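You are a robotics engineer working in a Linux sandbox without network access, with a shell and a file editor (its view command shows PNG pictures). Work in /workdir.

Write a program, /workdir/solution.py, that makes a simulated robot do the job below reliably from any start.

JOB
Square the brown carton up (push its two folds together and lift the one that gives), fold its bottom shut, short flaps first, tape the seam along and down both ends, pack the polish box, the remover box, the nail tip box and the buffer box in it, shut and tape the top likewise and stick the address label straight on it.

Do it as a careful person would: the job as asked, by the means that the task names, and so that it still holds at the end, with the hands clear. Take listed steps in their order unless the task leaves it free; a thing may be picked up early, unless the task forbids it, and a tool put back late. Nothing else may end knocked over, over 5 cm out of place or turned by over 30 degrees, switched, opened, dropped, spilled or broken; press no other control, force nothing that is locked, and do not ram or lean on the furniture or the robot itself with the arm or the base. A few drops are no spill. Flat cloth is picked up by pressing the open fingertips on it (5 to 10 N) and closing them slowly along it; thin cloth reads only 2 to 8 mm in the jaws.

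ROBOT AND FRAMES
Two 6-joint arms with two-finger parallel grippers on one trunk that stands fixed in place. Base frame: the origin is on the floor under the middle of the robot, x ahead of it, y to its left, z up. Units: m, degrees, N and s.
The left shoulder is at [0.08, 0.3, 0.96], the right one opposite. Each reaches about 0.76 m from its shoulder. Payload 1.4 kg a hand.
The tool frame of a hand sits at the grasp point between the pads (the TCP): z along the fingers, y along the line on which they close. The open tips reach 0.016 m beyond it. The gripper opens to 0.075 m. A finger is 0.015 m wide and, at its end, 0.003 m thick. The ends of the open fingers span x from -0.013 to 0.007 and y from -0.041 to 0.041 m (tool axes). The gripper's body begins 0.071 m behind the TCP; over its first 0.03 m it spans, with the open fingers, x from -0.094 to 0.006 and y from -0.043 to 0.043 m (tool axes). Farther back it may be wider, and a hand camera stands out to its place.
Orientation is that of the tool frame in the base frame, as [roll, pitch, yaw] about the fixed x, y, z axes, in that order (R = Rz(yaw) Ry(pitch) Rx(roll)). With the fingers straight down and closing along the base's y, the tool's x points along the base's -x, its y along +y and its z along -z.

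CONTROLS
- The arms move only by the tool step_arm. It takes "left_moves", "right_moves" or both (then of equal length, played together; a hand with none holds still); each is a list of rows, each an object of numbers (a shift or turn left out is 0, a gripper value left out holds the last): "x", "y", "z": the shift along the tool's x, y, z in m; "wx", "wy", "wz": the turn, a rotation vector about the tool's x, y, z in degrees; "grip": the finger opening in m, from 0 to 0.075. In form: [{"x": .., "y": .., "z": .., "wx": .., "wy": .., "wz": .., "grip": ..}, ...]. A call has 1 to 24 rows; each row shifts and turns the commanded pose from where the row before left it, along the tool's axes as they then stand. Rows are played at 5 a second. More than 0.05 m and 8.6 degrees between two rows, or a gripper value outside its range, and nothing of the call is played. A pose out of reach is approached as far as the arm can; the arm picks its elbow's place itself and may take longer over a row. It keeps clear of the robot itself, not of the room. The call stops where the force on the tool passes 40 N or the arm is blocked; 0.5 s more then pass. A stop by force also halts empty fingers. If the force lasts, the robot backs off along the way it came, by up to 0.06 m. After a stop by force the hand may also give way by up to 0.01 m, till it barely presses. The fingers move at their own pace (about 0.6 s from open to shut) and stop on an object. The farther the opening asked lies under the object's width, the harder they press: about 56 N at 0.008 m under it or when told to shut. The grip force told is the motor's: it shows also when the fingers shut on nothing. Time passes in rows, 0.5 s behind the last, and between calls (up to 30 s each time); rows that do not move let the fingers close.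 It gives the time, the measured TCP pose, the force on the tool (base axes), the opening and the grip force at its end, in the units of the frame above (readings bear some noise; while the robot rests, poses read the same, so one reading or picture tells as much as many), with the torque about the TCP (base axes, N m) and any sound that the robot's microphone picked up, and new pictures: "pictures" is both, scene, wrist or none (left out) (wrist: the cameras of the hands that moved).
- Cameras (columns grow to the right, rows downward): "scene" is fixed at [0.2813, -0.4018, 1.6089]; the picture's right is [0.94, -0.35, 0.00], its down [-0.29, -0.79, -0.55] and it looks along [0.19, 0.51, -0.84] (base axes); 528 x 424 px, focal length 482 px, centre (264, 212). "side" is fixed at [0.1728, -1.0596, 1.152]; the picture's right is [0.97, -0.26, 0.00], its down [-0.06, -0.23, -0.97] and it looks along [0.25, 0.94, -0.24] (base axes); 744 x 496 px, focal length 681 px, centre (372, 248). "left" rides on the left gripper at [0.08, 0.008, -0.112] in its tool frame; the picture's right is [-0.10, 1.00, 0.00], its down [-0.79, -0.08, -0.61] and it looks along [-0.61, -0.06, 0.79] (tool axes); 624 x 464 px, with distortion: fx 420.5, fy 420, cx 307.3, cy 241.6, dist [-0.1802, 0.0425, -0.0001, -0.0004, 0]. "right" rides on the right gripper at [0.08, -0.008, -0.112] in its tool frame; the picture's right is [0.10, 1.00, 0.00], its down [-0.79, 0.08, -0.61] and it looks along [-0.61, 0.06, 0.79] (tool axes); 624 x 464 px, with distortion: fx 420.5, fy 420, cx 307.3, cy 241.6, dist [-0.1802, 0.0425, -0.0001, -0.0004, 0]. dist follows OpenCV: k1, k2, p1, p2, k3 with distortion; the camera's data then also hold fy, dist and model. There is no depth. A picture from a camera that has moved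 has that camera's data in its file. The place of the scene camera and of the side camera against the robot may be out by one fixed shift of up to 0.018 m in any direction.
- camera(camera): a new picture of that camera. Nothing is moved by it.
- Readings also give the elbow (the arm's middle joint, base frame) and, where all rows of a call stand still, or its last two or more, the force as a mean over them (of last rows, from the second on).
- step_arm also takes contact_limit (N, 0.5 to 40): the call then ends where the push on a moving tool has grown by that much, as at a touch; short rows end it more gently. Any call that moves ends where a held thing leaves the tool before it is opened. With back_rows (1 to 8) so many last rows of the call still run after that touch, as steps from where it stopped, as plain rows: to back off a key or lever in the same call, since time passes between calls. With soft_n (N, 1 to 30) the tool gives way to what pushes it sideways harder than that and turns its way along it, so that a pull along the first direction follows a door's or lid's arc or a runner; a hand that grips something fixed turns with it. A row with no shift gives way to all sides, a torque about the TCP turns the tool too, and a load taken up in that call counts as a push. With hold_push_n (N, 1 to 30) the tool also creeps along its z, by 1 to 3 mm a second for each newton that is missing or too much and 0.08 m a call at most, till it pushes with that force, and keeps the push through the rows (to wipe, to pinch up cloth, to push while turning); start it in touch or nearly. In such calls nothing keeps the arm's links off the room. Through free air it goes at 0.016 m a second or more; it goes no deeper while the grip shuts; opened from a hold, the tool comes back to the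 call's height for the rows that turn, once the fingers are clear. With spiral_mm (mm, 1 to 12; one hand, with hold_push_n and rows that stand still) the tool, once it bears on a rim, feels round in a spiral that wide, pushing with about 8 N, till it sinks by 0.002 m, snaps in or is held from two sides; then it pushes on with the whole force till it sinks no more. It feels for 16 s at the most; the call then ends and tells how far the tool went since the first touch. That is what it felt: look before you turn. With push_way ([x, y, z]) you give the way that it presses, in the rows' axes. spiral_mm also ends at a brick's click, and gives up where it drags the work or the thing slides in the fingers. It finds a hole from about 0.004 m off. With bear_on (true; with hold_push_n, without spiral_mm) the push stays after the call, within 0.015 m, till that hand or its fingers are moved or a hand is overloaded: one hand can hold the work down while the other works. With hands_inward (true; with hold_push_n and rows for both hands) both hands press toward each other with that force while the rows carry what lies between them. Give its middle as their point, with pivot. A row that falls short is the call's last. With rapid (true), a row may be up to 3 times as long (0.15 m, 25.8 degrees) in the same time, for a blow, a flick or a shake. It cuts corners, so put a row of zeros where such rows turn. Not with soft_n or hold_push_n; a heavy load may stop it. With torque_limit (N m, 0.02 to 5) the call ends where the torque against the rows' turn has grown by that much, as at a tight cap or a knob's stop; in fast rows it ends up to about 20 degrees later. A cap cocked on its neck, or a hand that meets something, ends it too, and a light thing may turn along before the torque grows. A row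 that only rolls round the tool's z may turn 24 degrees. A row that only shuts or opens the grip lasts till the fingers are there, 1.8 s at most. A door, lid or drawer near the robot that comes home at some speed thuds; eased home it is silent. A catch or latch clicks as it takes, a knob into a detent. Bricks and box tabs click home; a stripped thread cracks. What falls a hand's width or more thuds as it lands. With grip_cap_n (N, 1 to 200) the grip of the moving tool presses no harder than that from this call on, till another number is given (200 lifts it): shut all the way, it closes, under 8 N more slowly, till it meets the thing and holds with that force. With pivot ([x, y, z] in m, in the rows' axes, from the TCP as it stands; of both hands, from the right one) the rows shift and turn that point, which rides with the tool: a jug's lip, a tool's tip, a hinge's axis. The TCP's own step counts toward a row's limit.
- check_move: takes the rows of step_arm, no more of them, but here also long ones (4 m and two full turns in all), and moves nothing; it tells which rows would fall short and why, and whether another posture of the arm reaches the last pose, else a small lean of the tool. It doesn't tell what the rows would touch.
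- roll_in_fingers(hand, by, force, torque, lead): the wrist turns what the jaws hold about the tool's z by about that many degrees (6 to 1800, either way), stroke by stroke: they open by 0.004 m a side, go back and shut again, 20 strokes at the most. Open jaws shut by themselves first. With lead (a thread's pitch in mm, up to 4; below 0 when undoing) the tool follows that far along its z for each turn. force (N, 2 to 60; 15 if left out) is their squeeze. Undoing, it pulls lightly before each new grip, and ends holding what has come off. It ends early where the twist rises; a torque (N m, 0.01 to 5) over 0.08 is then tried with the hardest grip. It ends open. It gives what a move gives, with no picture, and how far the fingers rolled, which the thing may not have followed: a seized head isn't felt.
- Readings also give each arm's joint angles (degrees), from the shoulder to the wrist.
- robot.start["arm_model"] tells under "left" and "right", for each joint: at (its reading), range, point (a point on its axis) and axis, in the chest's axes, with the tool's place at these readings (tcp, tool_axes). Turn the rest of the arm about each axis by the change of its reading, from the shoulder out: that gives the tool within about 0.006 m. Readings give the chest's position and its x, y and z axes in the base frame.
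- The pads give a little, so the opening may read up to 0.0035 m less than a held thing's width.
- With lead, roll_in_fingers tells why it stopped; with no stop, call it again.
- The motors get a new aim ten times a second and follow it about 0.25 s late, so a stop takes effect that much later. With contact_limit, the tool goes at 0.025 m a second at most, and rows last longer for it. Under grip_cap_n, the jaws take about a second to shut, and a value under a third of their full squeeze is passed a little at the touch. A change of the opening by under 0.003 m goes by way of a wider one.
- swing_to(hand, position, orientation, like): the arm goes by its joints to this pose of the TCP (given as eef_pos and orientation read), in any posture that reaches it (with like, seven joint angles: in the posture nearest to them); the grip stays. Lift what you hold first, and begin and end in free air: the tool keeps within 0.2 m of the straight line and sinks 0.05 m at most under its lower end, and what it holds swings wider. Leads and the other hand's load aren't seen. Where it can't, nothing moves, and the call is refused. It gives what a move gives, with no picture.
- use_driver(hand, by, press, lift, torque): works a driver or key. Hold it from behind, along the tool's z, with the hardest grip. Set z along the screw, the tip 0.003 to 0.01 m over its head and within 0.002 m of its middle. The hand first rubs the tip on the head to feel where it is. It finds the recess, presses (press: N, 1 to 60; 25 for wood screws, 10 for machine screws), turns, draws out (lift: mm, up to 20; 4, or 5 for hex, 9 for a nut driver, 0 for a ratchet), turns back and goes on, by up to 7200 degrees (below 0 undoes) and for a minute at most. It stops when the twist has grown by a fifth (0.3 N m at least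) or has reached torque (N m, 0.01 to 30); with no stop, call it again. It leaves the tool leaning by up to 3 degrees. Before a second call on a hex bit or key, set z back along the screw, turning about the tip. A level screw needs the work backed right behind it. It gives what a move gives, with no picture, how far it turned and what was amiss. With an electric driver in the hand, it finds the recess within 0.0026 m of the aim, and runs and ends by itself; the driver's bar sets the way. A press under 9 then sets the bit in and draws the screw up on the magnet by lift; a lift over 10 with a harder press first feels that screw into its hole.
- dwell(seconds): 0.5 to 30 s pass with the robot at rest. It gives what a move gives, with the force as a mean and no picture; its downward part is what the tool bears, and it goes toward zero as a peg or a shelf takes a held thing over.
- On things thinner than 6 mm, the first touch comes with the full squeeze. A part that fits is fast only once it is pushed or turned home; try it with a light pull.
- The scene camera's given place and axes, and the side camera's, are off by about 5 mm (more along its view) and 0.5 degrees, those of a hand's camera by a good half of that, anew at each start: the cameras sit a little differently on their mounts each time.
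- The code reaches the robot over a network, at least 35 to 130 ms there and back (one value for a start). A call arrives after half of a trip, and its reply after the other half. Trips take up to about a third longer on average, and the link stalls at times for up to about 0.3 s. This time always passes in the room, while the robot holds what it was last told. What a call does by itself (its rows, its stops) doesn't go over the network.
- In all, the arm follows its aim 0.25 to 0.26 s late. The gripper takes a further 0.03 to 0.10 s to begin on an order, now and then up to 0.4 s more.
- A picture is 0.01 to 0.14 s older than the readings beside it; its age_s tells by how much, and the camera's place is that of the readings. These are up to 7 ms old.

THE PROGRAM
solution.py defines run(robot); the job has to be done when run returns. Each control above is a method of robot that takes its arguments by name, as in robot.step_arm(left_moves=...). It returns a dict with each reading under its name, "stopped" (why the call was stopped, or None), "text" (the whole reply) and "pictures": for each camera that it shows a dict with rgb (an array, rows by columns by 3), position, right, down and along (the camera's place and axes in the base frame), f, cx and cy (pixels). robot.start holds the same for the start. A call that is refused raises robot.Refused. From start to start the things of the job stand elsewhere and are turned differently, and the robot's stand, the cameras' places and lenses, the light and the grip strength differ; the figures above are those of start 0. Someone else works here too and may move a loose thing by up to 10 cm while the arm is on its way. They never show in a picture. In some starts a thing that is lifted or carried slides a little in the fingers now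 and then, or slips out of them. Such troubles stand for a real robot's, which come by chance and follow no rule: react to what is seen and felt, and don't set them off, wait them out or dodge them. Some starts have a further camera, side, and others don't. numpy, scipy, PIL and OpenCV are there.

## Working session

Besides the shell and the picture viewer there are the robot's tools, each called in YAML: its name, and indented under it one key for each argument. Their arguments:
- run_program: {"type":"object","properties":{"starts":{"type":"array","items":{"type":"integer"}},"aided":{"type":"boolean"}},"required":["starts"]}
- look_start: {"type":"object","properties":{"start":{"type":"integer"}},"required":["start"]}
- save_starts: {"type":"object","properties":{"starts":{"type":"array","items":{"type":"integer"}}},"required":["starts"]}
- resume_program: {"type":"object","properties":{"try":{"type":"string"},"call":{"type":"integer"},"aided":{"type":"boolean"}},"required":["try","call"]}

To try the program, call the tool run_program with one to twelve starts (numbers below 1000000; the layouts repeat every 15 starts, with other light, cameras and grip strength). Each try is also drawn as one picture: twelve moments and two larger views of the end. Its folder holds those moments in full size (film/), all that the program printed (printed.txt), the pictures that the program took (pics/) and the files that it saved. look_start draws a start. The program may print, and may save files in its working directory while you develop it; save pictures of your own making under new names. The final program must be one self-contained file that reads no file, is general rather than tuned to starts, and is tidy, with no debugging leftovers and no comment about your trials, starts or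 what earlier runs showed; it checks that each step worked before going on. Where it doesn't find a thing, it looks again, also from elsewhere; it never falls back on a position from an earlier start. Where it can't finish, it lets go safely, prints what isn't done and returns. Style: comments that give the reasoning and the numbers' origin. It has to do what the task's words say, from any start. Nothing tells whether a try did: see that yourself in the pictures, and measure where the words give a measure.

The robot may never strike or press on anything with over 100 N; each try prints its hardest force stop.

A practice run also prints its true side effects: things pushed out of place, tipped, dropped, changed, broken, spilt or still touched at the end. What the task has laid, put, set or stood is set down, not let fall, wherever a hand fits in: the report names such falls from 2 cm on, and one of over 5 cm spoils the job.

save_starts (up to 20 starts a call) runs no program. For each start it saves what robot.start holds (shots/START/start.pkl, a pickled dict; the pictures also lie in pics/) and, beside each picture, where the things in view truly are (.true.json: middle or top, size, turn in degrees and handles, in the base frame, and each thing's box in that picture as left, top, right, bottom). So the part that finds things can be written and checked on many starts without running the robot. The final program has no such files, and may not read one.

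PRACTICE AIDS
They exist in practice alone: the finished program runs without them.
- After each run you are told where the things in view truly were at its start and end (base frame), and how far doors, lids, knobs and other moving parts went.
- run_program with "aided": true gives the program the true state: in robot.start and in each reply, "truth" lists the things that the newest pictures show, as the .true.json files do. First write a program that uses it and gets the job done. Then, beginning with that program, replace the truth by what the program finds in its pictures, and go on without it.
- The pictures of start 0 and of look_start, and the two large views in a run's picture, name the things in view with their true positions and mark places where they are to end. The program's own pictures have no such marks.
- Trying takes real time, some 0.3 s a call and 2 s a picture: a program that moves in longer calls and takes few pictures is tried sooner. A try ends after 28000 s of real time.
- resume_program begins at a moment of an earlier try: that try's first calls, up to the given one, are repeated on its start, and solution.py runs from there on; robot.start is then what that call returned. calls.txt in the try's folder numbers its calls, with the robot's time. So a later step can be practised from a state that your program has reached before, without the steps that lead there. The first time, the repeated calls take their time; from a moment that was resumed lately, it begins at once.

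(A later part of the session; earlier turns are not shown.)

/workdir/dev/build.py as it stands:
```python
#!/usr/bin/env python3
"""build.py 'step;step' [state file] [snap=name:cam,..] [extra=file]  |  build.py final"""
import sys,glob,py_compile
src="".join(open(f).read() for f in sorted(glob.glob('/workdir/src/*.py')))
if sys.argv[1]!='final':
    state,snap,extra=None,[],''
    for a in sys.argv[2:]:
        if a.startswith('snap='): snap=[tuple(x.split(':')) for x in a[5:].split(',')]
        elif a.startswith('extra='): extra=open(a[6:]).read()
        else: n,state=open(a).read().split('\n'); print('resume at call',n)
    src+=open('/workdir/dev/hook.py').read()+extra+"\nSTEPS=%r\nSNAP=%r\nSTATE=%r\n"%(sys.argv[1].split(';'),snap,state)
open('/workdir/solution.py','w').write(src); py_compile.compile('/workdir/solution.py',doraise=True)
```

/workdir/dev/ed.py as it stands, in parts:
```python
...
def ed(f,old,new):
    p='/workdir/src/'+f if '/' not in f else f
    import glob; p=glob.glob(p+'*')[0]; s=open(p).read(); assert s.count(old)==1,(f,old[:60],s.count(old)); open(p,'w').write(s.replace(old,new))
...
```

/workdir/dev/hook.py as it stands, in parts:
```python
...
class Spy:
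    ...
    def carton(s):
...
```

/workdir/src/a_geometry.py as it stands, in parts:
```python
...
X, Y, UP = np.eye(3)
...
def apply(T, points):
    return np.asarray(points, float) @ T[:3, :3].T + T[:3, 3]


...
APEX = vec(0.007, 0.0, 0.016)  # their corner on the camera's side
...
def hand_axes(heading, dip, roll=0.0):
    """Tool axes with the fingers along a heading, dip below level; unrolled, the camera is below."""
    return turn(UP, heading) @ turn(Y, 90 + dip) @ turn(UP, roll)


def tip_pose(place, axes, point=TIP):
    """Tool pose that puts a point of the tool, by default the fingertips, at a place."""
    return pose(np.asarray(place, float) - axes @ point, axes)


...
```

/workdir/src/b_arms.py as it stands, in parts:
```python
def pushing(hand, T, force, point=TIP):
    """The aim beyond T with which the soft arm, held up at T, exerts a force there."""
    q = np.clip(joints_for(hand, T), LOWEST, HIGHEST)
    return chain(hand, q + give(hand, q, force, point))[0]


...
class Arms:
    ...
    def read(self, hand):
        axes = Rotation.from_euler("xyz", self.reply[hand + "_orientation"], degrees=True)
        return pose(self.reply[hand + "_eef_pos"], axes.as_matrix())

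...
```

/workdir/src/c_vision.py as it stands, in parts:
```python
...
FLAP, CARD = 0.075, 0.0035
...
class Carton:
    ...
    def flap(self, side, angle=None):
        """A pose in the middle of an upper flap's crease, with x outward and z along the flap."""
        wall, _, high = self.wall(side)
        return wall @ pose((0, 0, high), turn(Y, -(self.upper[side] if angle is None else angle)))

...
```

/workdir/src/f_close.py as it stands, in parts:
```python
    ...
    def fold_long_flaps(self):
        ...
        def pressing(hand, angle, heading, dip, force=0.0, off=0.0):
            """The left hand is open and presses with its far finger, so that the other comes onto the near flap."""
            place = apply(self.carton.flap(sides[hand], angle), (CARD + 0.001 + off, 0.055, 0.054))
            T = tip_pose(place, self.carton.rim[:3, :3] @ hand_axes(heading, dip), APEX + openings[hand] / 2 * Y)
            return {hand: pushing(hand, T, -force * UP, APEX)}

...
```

```bash
cd /workdir && cat src/g_tape.py src/h_pack.py src/z_run.py; cat dev/lg.sh dev/ed.py dev/st.py dev/ld.py
```

```text
    # ----- taping

    def close_in(self, name, plan, find, grip):
        """Travel to the stance that plan() gives first, until the thing is seen from there where expected."""
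        for _ in range(5):
            stance, *chosen = plan()
            self.travel(stance, grip)
            before = self.places[name]
            find(before[:3, 3], 0.16, self.eyes.views(*stance))
            if distance(before, self.places[name]) < 0.015:
                return chosen
        raise Trouble(f"the {name} does not keep still")

    def swinging(self, gun, grasp, tilt, dip):
        """The right hand at a point of the gun's handle, which is lifted to a tilt while the nose stays put."""
        T = gun @ pose(NOSE + turn(Y, tilt) @ (grasp - NOSE), hand_axes(0, dip))
        return {"right": pushing("right", T, GUN_WEIGHT * (0.3 + 0.25 * cos(tilt)) * UP, np.zeros(3))}

    def plan_swing(self, gun, hold):
        """The hand's dip with the gun lying, and the gun's tilt when the hand has come to its hold."""
        blocks, grasp, angle = self.blocks("gun", "gun board"), hold[:3, 3], -atan(hold[2, 2], hold[0, 2])

        def way(dip, tilt, count=4):
            return [self.swinging(gun, grasp, *both) for both in np.linspace((0, dip), (tilt, tilt + angle), count)]

        return way(*search(lambda *how: self.strain(way(*how), blocks, Blocks(self.carton.parts()), 0.03),
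                           (65, 45, 95), (72, 62, 76)), 16)

    def take_gun(self, angle):
        """The gun lies on its side and the wrist can't turn it upright: it has to swivel between the fingers.

        So the handle is lifted in a light grip, round the nose, until it is at that angle to the fingers.
        """
        arms, hold = self.arms, pose((-0.005, 0, -0.003), hand_axes(0, angle))

        def plan():
            return {"right": shifted(self.plan_swing(self.places["gun"], hold)[0]["right"], (-0.03, 0, 0.09))},

        for _ in range(3):
            self.close_in("gun", plan, self.find_gun, {"right": 0.07})
            way = self.plan_swing(self.places["gun"], hold)
            arms.move({"right": shifted(way[0]["right"], 0.05 * UP)}, {"right": shifted(way[0]["right"], -0.002 * UP)}, rest=1)
            if 0.015 < arms.shut("right", force=10) < 0.028:
                break
            arms.move({"right": shifted(way[0]["right"], 0.05 * UP)}, grip={"right": 0.07})
        else:
            raise Trouble("the gun's handle is not between the fingers")
        arms.move(*way, speed=0.07, rest=3)
        arms.shut("right")
        self.things.pop("gun")
        self.places.setdefault("gun's place", self.places["gun"])
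        self.bear_gun(hold)
        arms.move({"right": shifted(arms.at("right"), 0.04 * UP)})

    def bear_gun(self, hold):
        self.hold = hold
        self.arms.load["right"] = apply(inv(hold), GUN_POINTS), GUN_WEIGHT, apply(inv(hold), GUN_MIDDLE)

    def put_gun_back(self):
        """Stand it on its nose where it lay and let the handle down the way it was lifted."""
        arms, gun = self.arms, self.places["gun's place"]
        load = arms.load.pop("right")
        way = self.plan_swing(gun, self.hold)
        arms.load["right"] = load
        self.travel({"right": shifted(way[-1]["right"], 0.04 * UP)})
        arms.move({"right": shifted(way[-1]["right"], -0.005 * UP)}, speed=0.04, rest=2)
        del arms.load["right"]
        arms.move(way[-1], rest=1)
        arms.shut("right", force=10)
        arms.move(*way[::-1], {"right": shifted(way[0]["right"], -0.005 * UP)}, speed=0.07, rest=2)
        arms.shut("right")
        arms.move(grip={"right": 0.05}, rest=3)
        arms.move({"right": shifted(way[0]["right"], (-0.03, 0, 0.09))}, speed=0.1, rest=2, grip={"right": 0.07})
        self.find_gun(gun[:3, 3], 0.16, self.eyes.views("right"))

    def rolling(self, hold, along, tilt, force=0.0, off=0.0, aside=0.0):
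        """The right hand with the gun's roller on the tape's line, its handle tilted to the right.

        along counts from the middle of the seam to the left, and on down the end walls.
        """
        rim, s = self.carton.rim, math.copysign(1, along)
        outward = turn(X, -s * 90 * ramp(abs(along), END - 0.001, END + 0.001)) @ UP
        place = vec(aside, s * min(abs(along), END), CARD - max(0.0, abs(along) - END))
        axes = np.column_stack([(0, sin(tilt), -cos(tilt)), (0, cos(tilt), sin(tilt)), X])
        T = rim @ tip_pose(place + (ROLLER_RADIUS + off) * outward, axes, ROLLER) @ hold
        return {"right": pushing("right", T, -force * rim[:3, :3] @ outward, apply(inv(hold), ROLLER))}

    def steadying(self, x, y, heading, dip, force=0.0, off=0.0):
        """The left hand's shut fingers on top of the carton."""
        T = self.carton.rim @ tip_pose((x, y, CARD + off), hand_axes(heading, dip), APEX)
        return {"left": pushing("left", T, -force * UP, APEX)}

    def plan_taping(self):
        """The gun's angle to the fingers, and its tilt at both ends of each stretch of tape."""
        blocks, carton = self.blocks("gun"), Blocks(self.carton.parts())

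        def tilt_at(angle, along, wish):
            self.bear_gun(pose((-0.005, 0, -0.003), hand_axes(0, angle)))
            costs = {tilt: self.strain([self.rolling(self.hold, along, tilt, off=off) for off in (0, 0.02)], blocks, carton)
                     + ((tilt - wish[0]) / 60) ** 2 for tilt in np.linspace(*wish[1:], 9)}
            del self.arms.load["right"]
            return min((cost, tilt) for tilt, cost in costs.items())

        plans = {angle: np.array([[tilt_at(angle, along, wish) for along in ends] for *ends, wish in STRETCHES])
                 for angle in range(-44, -61, -4)}
        angle = min(plans, key=lambda angle: plans[angle][..., 0].sum())
        return angle, plans[angle][..., 1]

    def measure_hold(self, tilt):
        """Show the roller to the left camera, which looks along the seam, to see how the gun lies in the fingers."""
        for cameras in (("left", *self.eyes.fixed), ("left",)):
            self.travel(self.rolling(self.hold, -0.07, tilt, off=0.012 + 0.01 * len(cameras)))
            hand, hold = self.arms.at("right"), self.hold

            def held(x):
                return shifted(hold, x[0] * X) @ pose(axes=turn(Y, x[1]))

            views = self.eyes.views(*cameras)
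            for view in views:
                view.hide(self.carton.parts(), 0.004)
            fit = Fit(views, "tape", lambda x: [apply(hand @ inv(held(x)), part) for part in (ROLL, LEAD)], (0, 0), (0.004, 6))
            if fit.match > 0.3:
                self.bear_gun(held(fit.values))

    def roll(self, stretch, tilts, wanted):
        """Roll along a stretch until so many rips are heard; each further pass lies to one side of the last."""
        arms, (start, end, _), before = self.arms, STRETCHES[stretch], self.arms.rips
        force = 8 if abs(start) < END else 5

        def at(share, force=0.0, off=0.0, trim=(0.0, 0.0)):
            return self.rolling(self.hold, start + share * (end - start) + trim[1], np.interp(share, (0, 1), tilts),
                                force, off, trim[0])

        def roller(T):
            return apply(inv(self.carton.rim) @ T @ inv(self.hold), ROLLER)

        ahead = (roller(at(1)["right"]) - roller(at(0)["right"])) / (end - start)
        for aim in ((0, 0), (0.008, 0.003), (-0.008, -0.003), (0, 0.006), (0, -0.006), (0.017, 0), (-0.017, 0)):
            trim = vec(*aim)
            stops = [(0, 0, 0.012), (0, force / 2, 0)] + [(share, force, 0) for share in np.linspace(0, 1, len(PIECES[stretch]) + 1)]
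            for share, push, off in stops:
                arms.move(at(share, push, off, trim), speed=0.04, rest=1)
                error = roller(at(share, 0, off, aim)["right"]) - roller(arms.at("right"))
                SPY.gun(self, at(share, 0, off, aim))
                if np.linalg.norm(error) > 0.028:  # it slipped over an edge
                    break
                trim = aim + np.clip(trim - aim + 0.6 * vec(error[0], error @ ahead), -0.009, 0.009)
            arms.move(at(share, trim=trim), at(share, off=0.018), rest=1)
            if arms.rips - before >= wanted:
                break
        return arms.rips - before

    def bare_pieces(self):
        """How many pieces of each stretch are seen to lack tape, which is richer in colour than the card beside it."""
        yaw = yaw_of(self.carton.spot)
        self.arms.move(grip=both(0.075), rest=1)
        views = self.look_at(self.carton.rim[:3, 3], {hand: yaw - 75 * s for hand, s in SIDE.items()}, away=0.38)
        self.see_carton(views)
        rim, bare = self.carton.rim, [0] * len(PIECES)
        for stretch, pieces in enumerate(PIECES):
            view = views[stretch // 2]
            for along in pieces:
                y, z = np.clip(along, -END, END), CARD - max(0.0, abs(along) - END)
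                points = apply(rim, [[(s * x, y, z) for x in np.linspace(*band, 8) for s in (1, -1)]
                                     for band in ((0.004, 0.016), (0.036, 0.06))])
                clear = view.sample(view.clear, points) > 0.9
                if clear.any(axis=1).all():
                    on, beside = (np.median(row[use]) for row, use in zip(view.sample(view.saturation, points), clear))
                    log("   tape", along, "%.2f %.2f" % (on, beside))
                    bare[stretch] += on < beside + 0.06
        return bare

    def lay_tape(self, bare):
        """Two strips that overlap in the middle: the first has to hold the flaps before the left hand can leave them."""
        arms = self.arms
        views = self.look_at(self.carton.frame[:3, 3], {"right": yaw_of(self.carton.spot) + 75}, away=0.38)
        self.fit_carton(views + self.eyes.views("scene"), shift=0.015)
        angle, tilts = self.plan_taping()
        self.take_gun(angle)
        self.measure_hold(tilts[2, 1])
        if bare[2] and self.roll(2, tilts[2], bare[2]) < bare[2] - 1:
            raise Trouble("no tape comes onto the seam")
        arms.move(self.rolling(self.hold, -END, tilts[3, 0], off=0.02))
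        if bare[3]:
            self.roll(3, tilts[3], bare[3])
        arms.move(self.rolling(self.hold, -END, tilts[3, 0], off=0.035))

        ends = [(along, tilt) for (*ends, _), pair in zip(STRETCHES[:2], tilts) for along, tilt in zip(ends, pair)]
        blocks, carton = self.blocks(), Blocks(self.carton.parts())

        def cost(*how):
            return self.strain([self.steadying(*how) | self.rolling(self.hold, *end) for end in ends], blocks, carton)

        how = min((search(cost, (x, x - 0.006, x + 0.006), (0.03, -0.06, 0.08), (heading, heading - 35, heading + 35), (25, 12, 45))
                   for x, heading in ((-0.06, -25), (0.06, -130))), key=lambda how: cost(*how))
        arms.move({"left": shifted(arms.at("left"), 0.03 * UP)})
        self.travel(self.steadying(*how, off=0.025), {"left": 0.0})
        self.fit_carton(self.eyes.views("left", "scene"), shift=0.006)
        arms.move(self.steadying(*how), self.steadying(*how, 14), speed=0.04, rest=1)
        edge = (END, tilts[0, 1])
        arms.move(*[self.rolling(self.hold, *end, off=0.02) for end in (ends[3], ends[2], edge, ends[1])], speed=0.1)
        if bare[0]:
            self.roll(0, tilts[0], bare[0])
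        arms.move(self.rolling(self.hold, *edge, off=0.02))
        if bare[1]:
            self.roll(1, tilts[1], bare[1])
        arms.move(self.rolling(self.hold, -0.08, tilts[2, 1], off=0.04), speed=0.1)
        arms.move(self.steadying(*how), self.steadying(*how, off=0.03))
        self.put_gun_back()

    def tape_seam(self):
        bare = [len(pieces) for pieces in PIECES]
        for _ in range(3):
            self.lay_tape(bare)
            bare = self.bare_pieces()
            if not any(bare):
                return
            self.travel(self.steadying(0, 0.055, -90, 45, off=0.025), {"left": 0.052})
            self.arms.move(self.steadying(0, 0.055, -90, 45), self.steadying(0, 0.055, -90, 45, 16))
        raise Trouble("the tape has gaps")

    # ----- packing

    def pick(self, hand, name, behind, dips, leans):
        """Take a box across its width, so far behind its middle; gives the hand's pose in the box's frame."""
        arms, width = self.arms, BOXES[name][1][1]

        def gripping(end, dip, lean):
            hold = box_hold(name, behind, dip)
            return self.places[name] @ level(0, 0, end, 0) @ tip_pose(apply(hold, TIP), turn(X, lean) @ hold[:3, :3])

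        def plan():
            blocks = Blocks(sum((parts for thing, parts in self.things.items() if thing not in (name, "green board")),
                                self.carton.parts()))

            def way(*how):
                T = gripping(*how)
                return [{hand: shifted(T @ pose(-0.03 * UP), 0.04 * UP)}, {hand: T}]

            how = min((search(lambda *how: self.strain(way(*how), blocks, None, 0.075), (end, end, end), dips, leans)
                       for end in (0, 180)), key=lambda how: self.strain(way(*how), blocks, None, 0.075) + abs(how[2]) / 20)
            return way(*how)[0], *how

        how = self.close_in(name, plan, lambda *where: self.find_box(name, *where, hand), {hand: 0.075})
        T = gripping(*how)
        arms.move({hand: shifted(T, 0.03 * UP)}, {hand: T}, rest=1)
        if abs(arms.shut(hand, force=22) - width) > 0.008:
            arms.move(grip={hand: 0.075}, rest=3)
            raise Trouble(f"the {name} is not between the fingers")
        hold = box_hold(name, behind, how[1])
        arms.load[hand] = apply(inv(hold), box_shape(name)), 0.6, inv(hold)[:3, 3]
        del self.things[name]
        arms.move({hand: shifted(T, 0.05 * UP)}, speed=0.1)
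        return hold

    def set_down(self, hand, name, hold, way):
        """Bring the held box along a way of its poses, and let go of it at the last."""
        arms, width = self.arms, BOXES[name][1][1]
        stances = [{hand: box @ hold} for box in way]
        self.travel(stances[0])
        if arms.opening(hand) < 0.01:
            del arms.load[hand]
            raise Trouble(f"the {name} slipped out of the fingers")
        arms.move(*stances[1:], speed=0.05, rest=2)
        del arms.load[hand]
        arms.move(grip={hand: width + 0.014}, rest=3)
        arms.move(*stances[-2::-1], speed=0.08)
        self.places[name] = way[-1]
        self.things[name] = [apply(way[-1], box_shape(name))]

    def hand_over(self, name):
        """The left hand sets a box down beside the carton, where the right one can take it from above."""
        hold = self.pick("left", name, 0.0, (70, 35, 95), (0, -20, 20))
        blocks = Blocks(sum(self.things.values(), self.carton.parts()))
        height = BOXES[name][1][2]

        def cost(*place):
            box = level(*place, TABLE + height / 2)
            corners = apply(box, box_shape(name))
            return (lack(corners[:, 0].min() - self.edge, 0.03) + lack(blocks.gap(balls_of(corners)), 0.025)
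                    + sum(self.strain([{hand: shifted(box @ T, lift * UP)} for lift in (0, 0.07)], blocks, None, 0.075)
                          for hand, T in (("left", hold), ("right", box_hold(name, 0.022, 95)))))

        x, y, _ = apply(self.carton.spot, (0, END + 0.09, 0))
        box = level(*search(cost, (x, x - 0.12, x + 0.1), (y, y - 0.05, y + 0.08), (-10, -60, 40)), TABLE + height / 2)
        self.set_down("left", name, hold, [shifted(box, 0.05 * UP), box])
        self.park("left")

    def move_to_pack(self):
        """Set the carton before the right arm, which has to reach into it from straight above."""
        blocks, (x, y, _) = self.blocks(), self.work_spot()

        def cost(*place):
            carton = self.carton.at(level(*place))
            stances = [{"right": box @ box_hold(name, 0.022, 95)} for name in list(BOXES)[:2] for box in way_in(carton, name)[::3]]
            return self.crowding(carton) + self.strain(stances + [by_short_flaps(carton, 50)], blocks)

        x = max(self.edge + 0.115, 0.35)
        self.carry_by_short_flaps(level(*search(cost, (x, x - 0.03, x + 0.06), (min(y - 0.14, -0.2), y - 0.25, y), (0, -15, 15))))
        self.arms.move(grip=both(0.03), rest=2)
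        self.arms.move({hand: shifted(self.arms.at(hand), 0.05 * UP) for hand in SIDE})
        self.see_carton(flaps=6)

    def is_inside(self, name):
        """Look into the carton for a box, leaving out what the walls and flaps hide."""
        box = way_in(self.carton, name)[-1]
        views = self.look_at(box[:3, 3], {"right": yaw_of(self.carton.spot)}, 108, 0.36, 28) + self.eyes.views("scene")
        self.fit_carton(views, flaps=4, shift=0.01)
        for view in views:
            for side in range(4):
                if apply(inv(self.carton.wall(side)[0]), view.T[:3, 3])[0] > 0:
                    view.hide(self.carton.parts()[3 * side:3 * side + 2], 0.004)
        found, match = self.refine(views, BOXES[name][0], [box_shape(name)], box)
        if match < 0.3 or distance(found, box) > 0.07:
            return False
        self.places[name] = found
        return True

    def pack(self):
        self.move_to_pack()
        for name in BOXES:
            for _ in range(4):
                try:
                    if np.linalg.norm((self.places[name][:3, 3] - SHOULDER["right"])[:2]) > 0.44:
                        self.park("right")
                        self.hand_over(name)
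                    hold = self.pick("right", name, 0.022, (95, 95, 95), (0, 0, 0))
                    self.set_down("right", name, hold, way_in(self.carton, name))
                    del self.things[name]
                except Trouble:
                    self.back_off()
                if self.is_inside(name):
                    break
                self.find_box(name, self.places[name][:3, 3], 0.4, self.eyes.views(*self.eyes.fixed))
            else:
                raise Trouble(f"the {name} is not in the carton")


def run(robot):
    job = Job(robot)
#!/bin/bash
# lg.sh RUN_startN [from-regex] [max lines] [width] [lines after first TROUBLE]
f=/workdir/runs/$1/log.txt
awk -v p="${2:-.}" '$0 ~ p {s=1} s' $f | grep -v -e 'sighting' -e '^  File' -e '^    ' -e '^[~^ ]*$' -e 'search.*cost 0\.[0-4]' | awk '!/^#[0-9]* t[0-9]* travel/ || /STOP|reach/' | awk -v k=${5:-3} '/^TROUBLE/ && !t {t=NR} !t || NR<=t+k' | sed -E 's/ [bflr][BT]-?[012]\b//g; s/<[a-z_]+:[0-9]+//; s/ w0\b//g; s/ r-?0\b//; s/ t[0-9]+ / /; s/ e\[(-?[0-3] ?){3}\]//g; s/ F\[(-?[0-3] ?){3}\]//g; s/ [0-9.]+s( true|$)/\1/; s/ bB90 fB90 lB90 rB90/ B90/; s/ bT90 fT90 lT90 rT90/ T90/; s/ +/ /g; s/\b0\././g' | head -${3:-60} | cut -c1-${4:-180}
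"""ed(file, old, new): exact single replacement; cut(file, a, b, new): replace from a up to (not including) b"""
def ed(f,old,new):
    p='/workdir/src/'+f if '/' not in f else f
    import glob; p=glob.glob(p+'*')[0]; s=open(p).read(); assert s.count(old)==1,(f,old[:60],s.count(old)); open(p,'w').write(s.replace(old,new))
def cut(f,a,b,new):
    p='/workdir/src/'+f if '/' not in f else f
    import glob; p=glob.glob(p+'*')[0]; s=open(p).read(); assert s.count(a)==1,(f,a[:60],s.count(a)); i=s.index(a); j=s.index(b,i+1) if b else len(s); open(p,'w').write(s[:i]+new+s[j:])
"""offline: job from a saved state, with an ideal robot"""
exec(open('/workdir/dev/ld.py').read())
import zlib,base64,time
class Fake:
    def __init__(s,job): s.job=job; s.rows=0
    def step_arm(s,**k):
        a=s.job.arms; r=dict(a.reply,stopped=None,text="")
        for h in SIDE:
            if h+'_moves' in k:
                T=a.aim[h]; r[h+'_eef_pos']=T[:3,3]; r[h+'_orientation']=Rotation.from_matrix(T[:3,:3]).as_euler('xyz',degrees=True)
                for row in k[h+'_moves']:
                    if 'grip' in row: r[h+'_gripper_width']=max(row['grip'],.0027)
        return r
def state(f):
    d,n,truth,w=pickle.loads(zlib.decompress(base64.b64decode(open(f).read().split('\n')[1])))
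    job=Job.__new__(Job); job.__dict__.update(d); fake=Fake(job)
    for k,cls in (("arms",Arms),("eyes",Eyes)): o=cls.__new__(cls); o.__dict__.update(d[k]); o.robot=fake; setattr(job,k,o)
    job.eyes.arms=job.arms; job.carton=Carton(*d["carton"][0],lying=d["carton"][1]); job.truth=truth
    return job
def explain(job,stance,opening=0.0,carton=None):
    out=[];shapes=[]
    for hand,T in stance.items():
        q=joints_for(hand,T); fingers,arm=job.shape(hand,np.clip(q,LOWEST,HIGHEST),opening); shapes.append(np.vstack([fingers,arm]))
        room=np.minimum(q-LOWEST,HIGHEST-q); t=['%s q%d=%.0f'%(hand[0],i,q[i]) for i in range(6) if room[i]<10]
        for name,parts in list(job.things.items())+[('table',[cuboid(0,2,-2,2,0,TABLE)])]+([('carton',carton.parts())] if carton else []):
            B=Blocks(parts); f,a=B.gap(fingers),B.gap(arm)
            if f<.007 and name not in('table','carton'): t.append('%s fing-%s %.0f'%(hand[0],name,f*1000))
            if a<.014: t.append('%s arm%d-%s %.0f'%(hand[0],np.argmin([B.gap(b[None]) for b in arm]),name,a*1000))
        out+=t
    if len(shapes)==2 and apart(*shapes)<.03: out.append('apart %.0f'%(1000*apart(*shapes)))
    return '; '.join(out)
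"""offline: load src and saved views"""
import glob,pickle,sys
exec("".join(open(f).read() for f in sorted(glob.glob('/workdir/src/*.py'))))
np.set_printoptions(precision=3, suppress=True, linewidth=200)
def load(name):
    d=pickle.load(open(name,'rb'))
    v=View(dict(rgb=cv2.imdecode(d['jpg'],1),f=d['focal'][0],fy=d['focal'][1],cx=d['centre'][0],cy=d['centre'][1]),d['T'],d['white'])
    v.clear=np.float32(np.unpackbits(d['clear'])[:v.value.size].reshape(v.value.shape)); v.d=d
    return v
def show(views,colour,out='/workdir/v/a.png',parts=(),h=424):
    ims=[]
    for v in views:
        im=v.rgb[...,::-1].copy(); im[v.clear<.5,0]=120
        if colour: cv2.drawContours(im,cv2.findContours(np.uint8(v.colour(colour)[0]>.5),1,1)[0],-1,(0,255,0),1)
        for part in parts: cv2.polylines(im,[cv2.convexHull(np.int32(v.pixels(part)*16))],True,(0,0,255),1,cv2.LINE_AA,4)
        ims.append(cv2.resize(im,(im.shape[1]*h//im.shape[0],h),interpolation=cv2.INTER_AREA))
    cv2.imwrite(out,np.hstack(ims))
```

resume_program:
  try: "054_start0"
  call: 100
  aided: true

```text
start 0: the program ran to its end; ended at 244 s after 17 calls; force stops 0; side effects: order back bottom is still touched; order front bottom is still touched; picture: runs/055_start0/film.png
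truly, at the start (base frame, m): brown carton middle [0.474, 0.01, 0.742], turned -90.0 degrees; polish box middle [0.404, 0.431, 0.763], turned -95.0 degrees; brown carton inside top [0.432, 0.01, 0.818], turned -90.0 degrees; remover box middle [0.486, 0.424, 0.765], turned -95.0 degrees; nail tip box middle [0.394, 0.309, 0.757], turned -95.0 degrees; buffer box middle [0.476, 0.302, 0.759], turned -95.0 degrees; address label middle [0.59, 0.341, 0.821], turned -95.0 degrees; brown carton front bottom flap middle [0.388, 0.01, 0.742], turned to 0.0 degrees (shut 90.0, open 0.0); brown carton left bottom flap middle [0.392, 0.04, 0.748], turned to 0.0 degrees (shut 90.0, open 0.0); brown carton back bottom flap middle [0.388, -0.14, 0.751], turned to 0.0 degrees (shut 90.0, open 0.0); brown carton right bottom flap middle [0.392, -0.17, 0.744], turned to -0.0 degrees (shut 90.0, open 0.0); brown carton left wall middle [0.474, 0.04, 0.748], turned to 2.0 degrees (shut 90.0, open 0.0); brown carton back wall middle [0.475, -0.14, 0.751], turned to 178.0 degrees (shut 90.0, open 0.0); brown carton right wall middle [0.475, -0.17, 0.744], turned to 2.0 degrees (shut 90.0, open 0.0); green work board middle [0.524, 0.366, 0.743], turned -95.0 degrees; brown carton left top flap middle [0.557, 0.04, 0.748], turned to 0.0 degrees (shut 90.0, open 0.0)
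truly, at the end (base frame, m): brown carton middle [0.357, 0.001, 0.864], turned -88.0 degrees; polish box middle [0.404, 0.431, 0.763], turned -95.0 degrees; brown carton inside top [0.434, 0.003, 0.906], turned -88.0 degrees; remover box middle [0.486, 0.424, 0.765], turned -95.0 degrees; nail tip box middle [0.394, 0.309, 0.757], turned -95.0 degrees; address label middle [0.59, 0.341, 0.821], turned -95.0 degrees; brown carton left bottom flap middle [0.432, 0.071, 0.909], turned to 88.7 degrees (shut 90.0, open 0.0); brown carton front bottom flap middle [0.394, 0.002, 0.923], turned to 73.5 degrees (shut 90.0, open 0.0); brown carton right bottom flap middle [0.436, -0.066, 0.909], turned to 88.6 degrees (shut 90.0, open 0.0); brown carton left wall middle [0.431, 0.109, 0.864], turned to 89.7 degrees (shut 90.0, open 0.0); brown carton back bottom flap middle [0.475, 0.004, 0.924], turned to 71.1 degrees (shut 90.0, open 0.0); brown carton right wall middle [0.437, -0.104, 0.864], turned to 89.7 degrees (shut 90.0, open 0.0); brown carton back wall middle [0.511, 0.005, 0.864], turned to 90.3 degrees (shut 90.0, open 0.0); brown carton left top flap middle [0.431, 0.109, 0.781], turned to -0.0 degrees (shut 90.0, open 0.0); brown carton front top flap middle [0.356, 0.001, 0.778], turned to -2.4 degrees (shut 90.0, open 0.0); brown carton right top flap middle [0.437, -0.104, 0.781], turned to -0.0 degrees (shut 90.0, open 0.0)
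truly, parts that move: brown carton front bottom flap turns from 90 (shut) to 0 (open) degrees: 0 at the start, -1.2 to 73.5 on the way, 73.5 at the end; brown carton left bottom flap turns from 90 (shut) to 0 (open) degrees: 0 at the start, -0.7 to 100.2 on the way, 88.7 at the end; brown carton back bottom flap turns from 90 (shut) to 0 (open) degrees: 0 at the start, -1.2 to 72.9 on the way, 71.1 at the end; brown carton right bottom flap turns from 90 (shut) to 0 (open) degrees: -0 at the start, -1.3 to 100.5 on the way, 88.6 at the end; brown carton left wall turns from 90 (shut) to 0 (open) degrees: 2 at the start, 2 to 90.3 on the way, 89.7 at the end; brown carton back wall turns from 90 (shut) to 0 (open) degrees: 178 at the start, 89.7 to 178 on the way, 90.3 at the end; brown carton right wall turns from 90 (shut) to 0 (open) degrees: 2 at the start, 2 to 90.3 on the way, 89.7 at the end; brown carton left top flap turns from 90 (shut) to 0 (open) degrees: 0 at the start, 0 to 0 on the way, -0 at the end
FAILED fold_long_flaps Trouble('a long flap did not fold')
C[0.434 0.003 0.864] y2 p90 r0 w90 bB71 fB74 lB89 rB89 fT-2 lT-0
```

```bash
cd /workdir && dev/lg.sh 055_start0 . 40 220
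```

```text
== fold_long_flaps (call 100)
#103 take_hold:1355 L[.514 .08 .955] w45 
#104 pinch:1272 L[.513 .079 .955] w3 | C[.431 .004 .864] y-1 p90 w88 lB94 rB93 
#105 bend:1347 L[.477 .079 .94 ] w3 | C[.429 .004 .864] y0 p90 w88 bB50 lB94 rB93 
 search choose:721 7.47 cost 2.90 !!
#108 take_hold:1355 R[.358 -.079 .957] w44 | C[.429 .004 .864] y0 p90 w87 bB50 lB85 rB89 
#109 pinch:1272 R[.357 -.079 .957] w3 | C[.428 .004 .864] y0 p90 w87 bB50 lB85 rB89 
#110 bend:1347 L[.469 .079 .928] w3 | C[.428 .004 .864] y0 p90 w87 bB70 lB88 rB89 
#111 bend:1347 R[.404 -.079 .93 ] e[5 3 14] F[-2 -2 8] w2 | C[.432 .005 .866] y1 p90 r1 w88 bB73 fB70 lB89 rB89 
#112 fold_long_flaps:1378 R[.404 -.079 .93 ] e[5 3 14] F[-2 -2 7] w2 
#113 bend:1347 R[.387 -.08 .947] w2 | C[.43 .003 .864] y1 p90 w88 bB71 fB42 lB88 rB89 
#114 lay_flat:1360 R[.388 -.079 .948] w24 | C[.43 .003 .864] y1 p90 w88 bB71 fB38 lB88 rB89 
#115 lay_flat:1361 R[.417 -.129 .932] w24 | C[.432 .002 .864] y1 p90 w89 bB71 fB38 lB88 rB89 
#117 lay_flat:1366 R[.386 -.044 .924] e[-14 25 25] F[-5 0 21] | C[.434 .003 .864] y2 p90 w90 bB71 fB74 lB89 rB89 
TROUBLE expect:1323 a long flap did not fold
30, in run
<run_path>.Trouble: a long flap did not fold
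```

View /workdir/runs/055_start0/film.png

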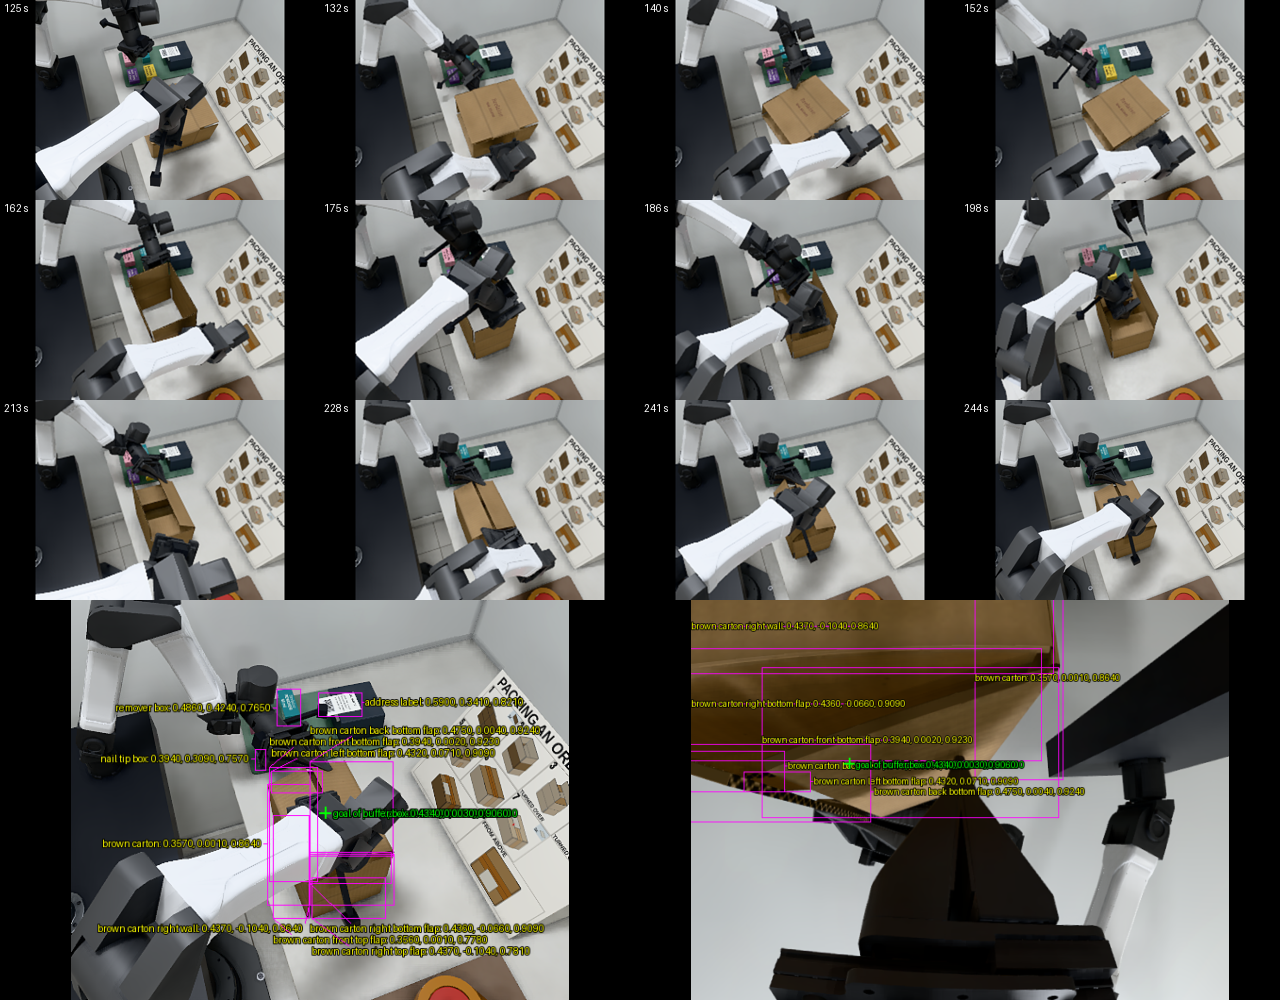

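```bash
cd /workdir && dev/lg.sh 054_start0 '== fold_long' 32 220 30; grep -n "search" runs/055_start0/log.txt
```

```text
== fold_long_flaps (call 100)
#103 take_hold:1325 L[.514 .08 .954] w45 
#104 pinch:1239 L[.513 .08 .954] w3 | C[.431 .005 .864] y-0 p90 w88 lB94 rB93 
#105 bend:1317 L[.478 .08 .939] w3 | C[.428 .005 .864] y0 p90 w87 bB50 lB94 rB93 
 search choose:719 7.47 cost 2.90 !!
#108 take_hold:1325 R[.358 -.079 .956] w45 
#109 pinch:1239 R[.357 -.079 .956] w2 | C[.429 .004 .864] y0 p90 w87 bB50 lB85 rB89 
#110 bend:1317 L[.469 .079 .928] w3 | C[.428 .004 .865] y0 p90 w87 bB70 lB88 rB89 
#111 bend:1317 R[.404 -.079 .93 ] e[4 3 14] F[-2 -3 8] w3 | C[.432 .005 .865] y1 p90 r1 w88 bB73 fB70 lB89 rB89 
#112 fold_long_flaps:1349 R[.404 -.079 .93 ] e[4 3 14] F[-2 -2 7] w3 
#113 bend:1317 R[.388 -.079 .948] w3 | C[.43 .003 .864] y1 p90 w88 bB71 fB42 lB88 rB89 
#114 lay_flat:1330 R[.388 -.08 .947] w24 | C[.429 .003 .864] y1 p90 w88 bB71 fB38 lB88 rB89 
#115 lay_flat:1331 R[.417 -.129 .931] w24 | C[.431 .001 .864] y1 p90 w90 bB71 fB38 lB88 rB89 
#117 lay_flat:1336 R[.41 -.048 .919] e[1 16 15] F[0 1 10] | C[.431 .001 .864] y1 p90 w90 bB71 fB90 lB90 rB90 
#118 bend:1317 L[.484 .08 .944] w3 | C[.431 .001 .864] y1 p90 w90 bB42 fB90 lB90 rB90 
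#119 lay_flat:1330 L[.483 .079 .945] w25 | C[.431 .001 .864] y1 p90 w90 bB41 fB90 lB90 rB90 
#120 lay_flat:1331 L[.473 .128 .954] w25 
#122 lay_flat:1336 L[.458 .053 .916] e[14 -12 13] F[0 -2 8] | C[.431 .001 .864] y1 p90 w90 B90 
#123 fold_long_flaps:1354 L[.448 .054 .919] e[16 -7 6] F[4 -1 3] w40 | C[.426 .001 .864] y2 p90 w90 B90 fT3 
#124 fold_long_flaps:1355 L[.447 .058 .916] e[23 -18 18] F[3 0 11] w40 
#125 fold_long_flaps:1356 R[.408 -.048 .97 ] | C[.421 .001 .864] y2 p90 w90 B90 bT-3 fT7 
== tape_seam (call 125)
 fit8 fit_carton:819 card m0.95 .426 -.003 1.0 5.5 1.1 true C[.421 .001 .864] y2 p90 w90 B90 bT-3 fT7
taping -63 [[.0, .0, .0, .0, .0, .0, .0, .0], [8.0, 14.0, 32.5, 32.5, 48.8, 48.8, 53.5, 53.5]]
 fit9 seek:942 red m0.97 .384 -.376 -.3 true ([.39, -.372, .775], .0)
 fit10 seek:942 red m1.00 .400 -.376 179.7 true ([.39, -.372, .775], .0)
#132 take_gun:1414 R[.387 -.375 .761] e[-2 3 4] w70 | C[.42 . .864] y2 p90 w90 B90 bT-3 
#134 take_gun:1415 R[.387 -.375 .761] w22 
#136 take_gun:1420 R[.52 -.377 .96 ] e[-7 1 -10] F[-1 -1 -4] w22 | C[.42 . .864] y2 p90 w90 B90 bT-3 
#138 take_gun:1420 R[.589 -.378 .983] e[-7 0 -17] w22 
#140 take_gun:1421 R[.589 -.378 .982] e[-7 0 -17] w22 
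#142 take_gun:1424 R[.588 -.378 1.024] e[-8 1 -24] F[-1 0 -6] w22 
2:   search choose:721<take_hold:1352 15.9 cost 0.00 0.3s
8:   search choose:721<take_hold:1352 7.47 cost 2.90 !! 0.3s
19:   search choose:721<lay_flat:1363 90 45 cost 0.00 0.0s
```

```bash
cd /workdir && ls runs/055_start0 runs/055_start0/film; grep -n "^#11[5-7]" runs/055_start0/log.txt runs/054_start0/log.txt; grep -n "def fold_long_flaps" -A52 runs/054_start0/solution.py 2>/dev/null | grep -n -A14 "def pressing\|def lay_flat"
```

```text
runs/055_start0:
calls.txt
film
film.png
log.txt
printed.txt
solution.py

runs/055_start0/film:
00_125s.png
01_132s.png
02_140s.png
03_152s.png
04_162s.png
05_175s.png
06_186s.png
07_198s.png
08_213s.png
09_228s.png
10_241s.png
11_244s.png
runs/055_start0/log.txt:18:#115 t237 lay_flat:1361<fold_long_flaps:1379 R[.417 -.129 .932] e[1 1 1] F[-2 2 1] w24 | C[.432 .002 .864] y1 p90 r0 w89 bB71 fB38 lB88 rB89 lT-0 rT-0 
runs/055_start0/log.txt:20:#116 t241 travel:763<lay_flat:1365 R[.374 -.051 .979] e[0 0 3] F[1 1 0] w0 | C[.431 .001 .864] y1 p90 r0 w89 bB71 fB38 lB88 rB89 bT1 lT-0 
runs/055_start0/log.txt:21:#117 t244 lay_flat:1366<fold_long_flaps:1379 R[.386 -.044 .924] e[-14 25 25] F[-5 0 21] w0 | C[.434 .003 .864] y2 p90 r0 w90 bB71 fB74 lB89 rB89 fT-2 lT-0 
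runs/054_start0/log.txt:58:#115 t238 lay_flat:1331<fold_long_flaps:1350 R[.417 -.129 .931] e[0 1 1] F[2 -2 -1] w24 | C[.431 .001 .864] y1 p90 r-0 w90 bB71 fB38 lB88 rB89 bT1 fT0 lT-0 rT-0 
runs/054_start0/log.txt:60:#116 t242 travel:761<lay_flat:1335 R[.377 -.05 .982] e[0 0 3] F[1 0 0] w0 
runs/054_start0/log.txt:61:#117 t245 lay_flat:1336<fold_long_flaps:1350 R[.41 -.048 .919] e[1 16 15] F[0 1 10] w0 | C[.431 .001 .864] y1 p90 r0 w90 bB71 fB90 lB90 rB90 bT1 fT0 lT-0 rT-0 
12:1307-        def pressing(hand, angle, heading, dip, force=0.0, off=0.0):
13-1308-            flap = self.carton.flap(sides[hand], angle)
14-1309-            T = tip_pose(apply(flap, (CARD + 0.001 + off, 0.055, 0.058)), self.carton.rim[:3, :3] @ hand_axes(heading, dip), APEX)
15-1310-            return {hand: pushing(hand, T, -force * UP, APEX)}
16-1311-
17-1312-        def note(hand, angle):
18-1313-            self.carton = self.carton.with_flaps(*np.where(np.arange(4) == sides[hand], angle, self.carton.upper))
19-1314-
20-1315-        def bend(hand, angle):
21-1316-            start = self.carton.upper[sides[hand]]
22-1317-            arms.move(*[pinching(hand, a, dips[hand]) for a in np.linspace(start, angle, 6)], rest=2)
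23-1318-            note(hand, angle)
24-1319-
25-1320-        def take_hold(hand):
26-1321-            start, others = self.carton.upper[sides[hand]], {each: arms.at(each) for each in SIDE}
--
33:1328-        def lay_flat(hand):
34-1329-            bend(hand, 42)  # where it rests by itself
35-1330-            arms.move(grip={hand: 0.025}, rest=2)
36-1331-            arms.move(pinching(hand, 42, dips[hand], 0.05), speed=0.1)
37-1332-            heading, others = -90 * SIDE[hand], {each: arms.at(each) for each in SIDE}
38-1333-            how = self.choose(lambda *how: [others | pressing(hand, a, *how) for a in (42, 90)],
39-1334-                              (heading, heading - 20, heading + 15), (45, 30, 65))
40-1335-            self.travel(pressing(hand, 42, *how, off=0.025), {hand: 0.0})
41-1336-            arms.move(*[pressing(hand, a, *how, a / 15) for a in range(42, 91, 8)], pressing(hand, 90, *how, 12), speed=0.05, rest=2)
42-1337-            note(hand, 90)
43-1338-            self.expect(pressing(hand, 90, *how), 0.025, "a long flap did not fold")
44-1339-            if apply(inv(self.carton.rim) @ arms.at(hand), APEX)[2] > 0.014:
45-1340-                raise Trouble("a long flap does not lie flat")
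46-1341-            return how
47-1342-
```

```bash
cd /workdir && python3 - <<'E'
exec(open('dev/ed.py').read())
ed('f_','''            place = apply(self.carton.flap(sides[hand], angle), (CARD + 0.001 + off, 0.055, 0.054))
            T = tip_pose(place, self.carton.rim[:3, :3] @ hand_axes(heading, dip), APEX + openings[hand] / 2 * Y)
            return {hand: pushing(hand, T, -force * UP, APEX)}''','''            flap = self.carton.flap(sides[hand], angle)
            T = tip_pose(apply(flap, (CARD + 0.001 + off, 0.055, 0.056)),
                         self.carton.rim[:3, :3] @ hand_axes(heading, dip), APEX + openings[hand] / 2 * Y)
            return {hand: pushing(hand, T, -force * flap[:3, 0], APEX)}''')
ed('f_','pressing(hand, a, *how, a / 15) for','pressing(hand, a, *how, min(a / 6 - 6, 6.5)) for')
E
dev/build.py 'fold_long_flaps;tape_seam;stand_upright;pack;shut_flaps' runs/054_start0/state_fold_short_flaps.txt
```

```text
resume at call 100
```

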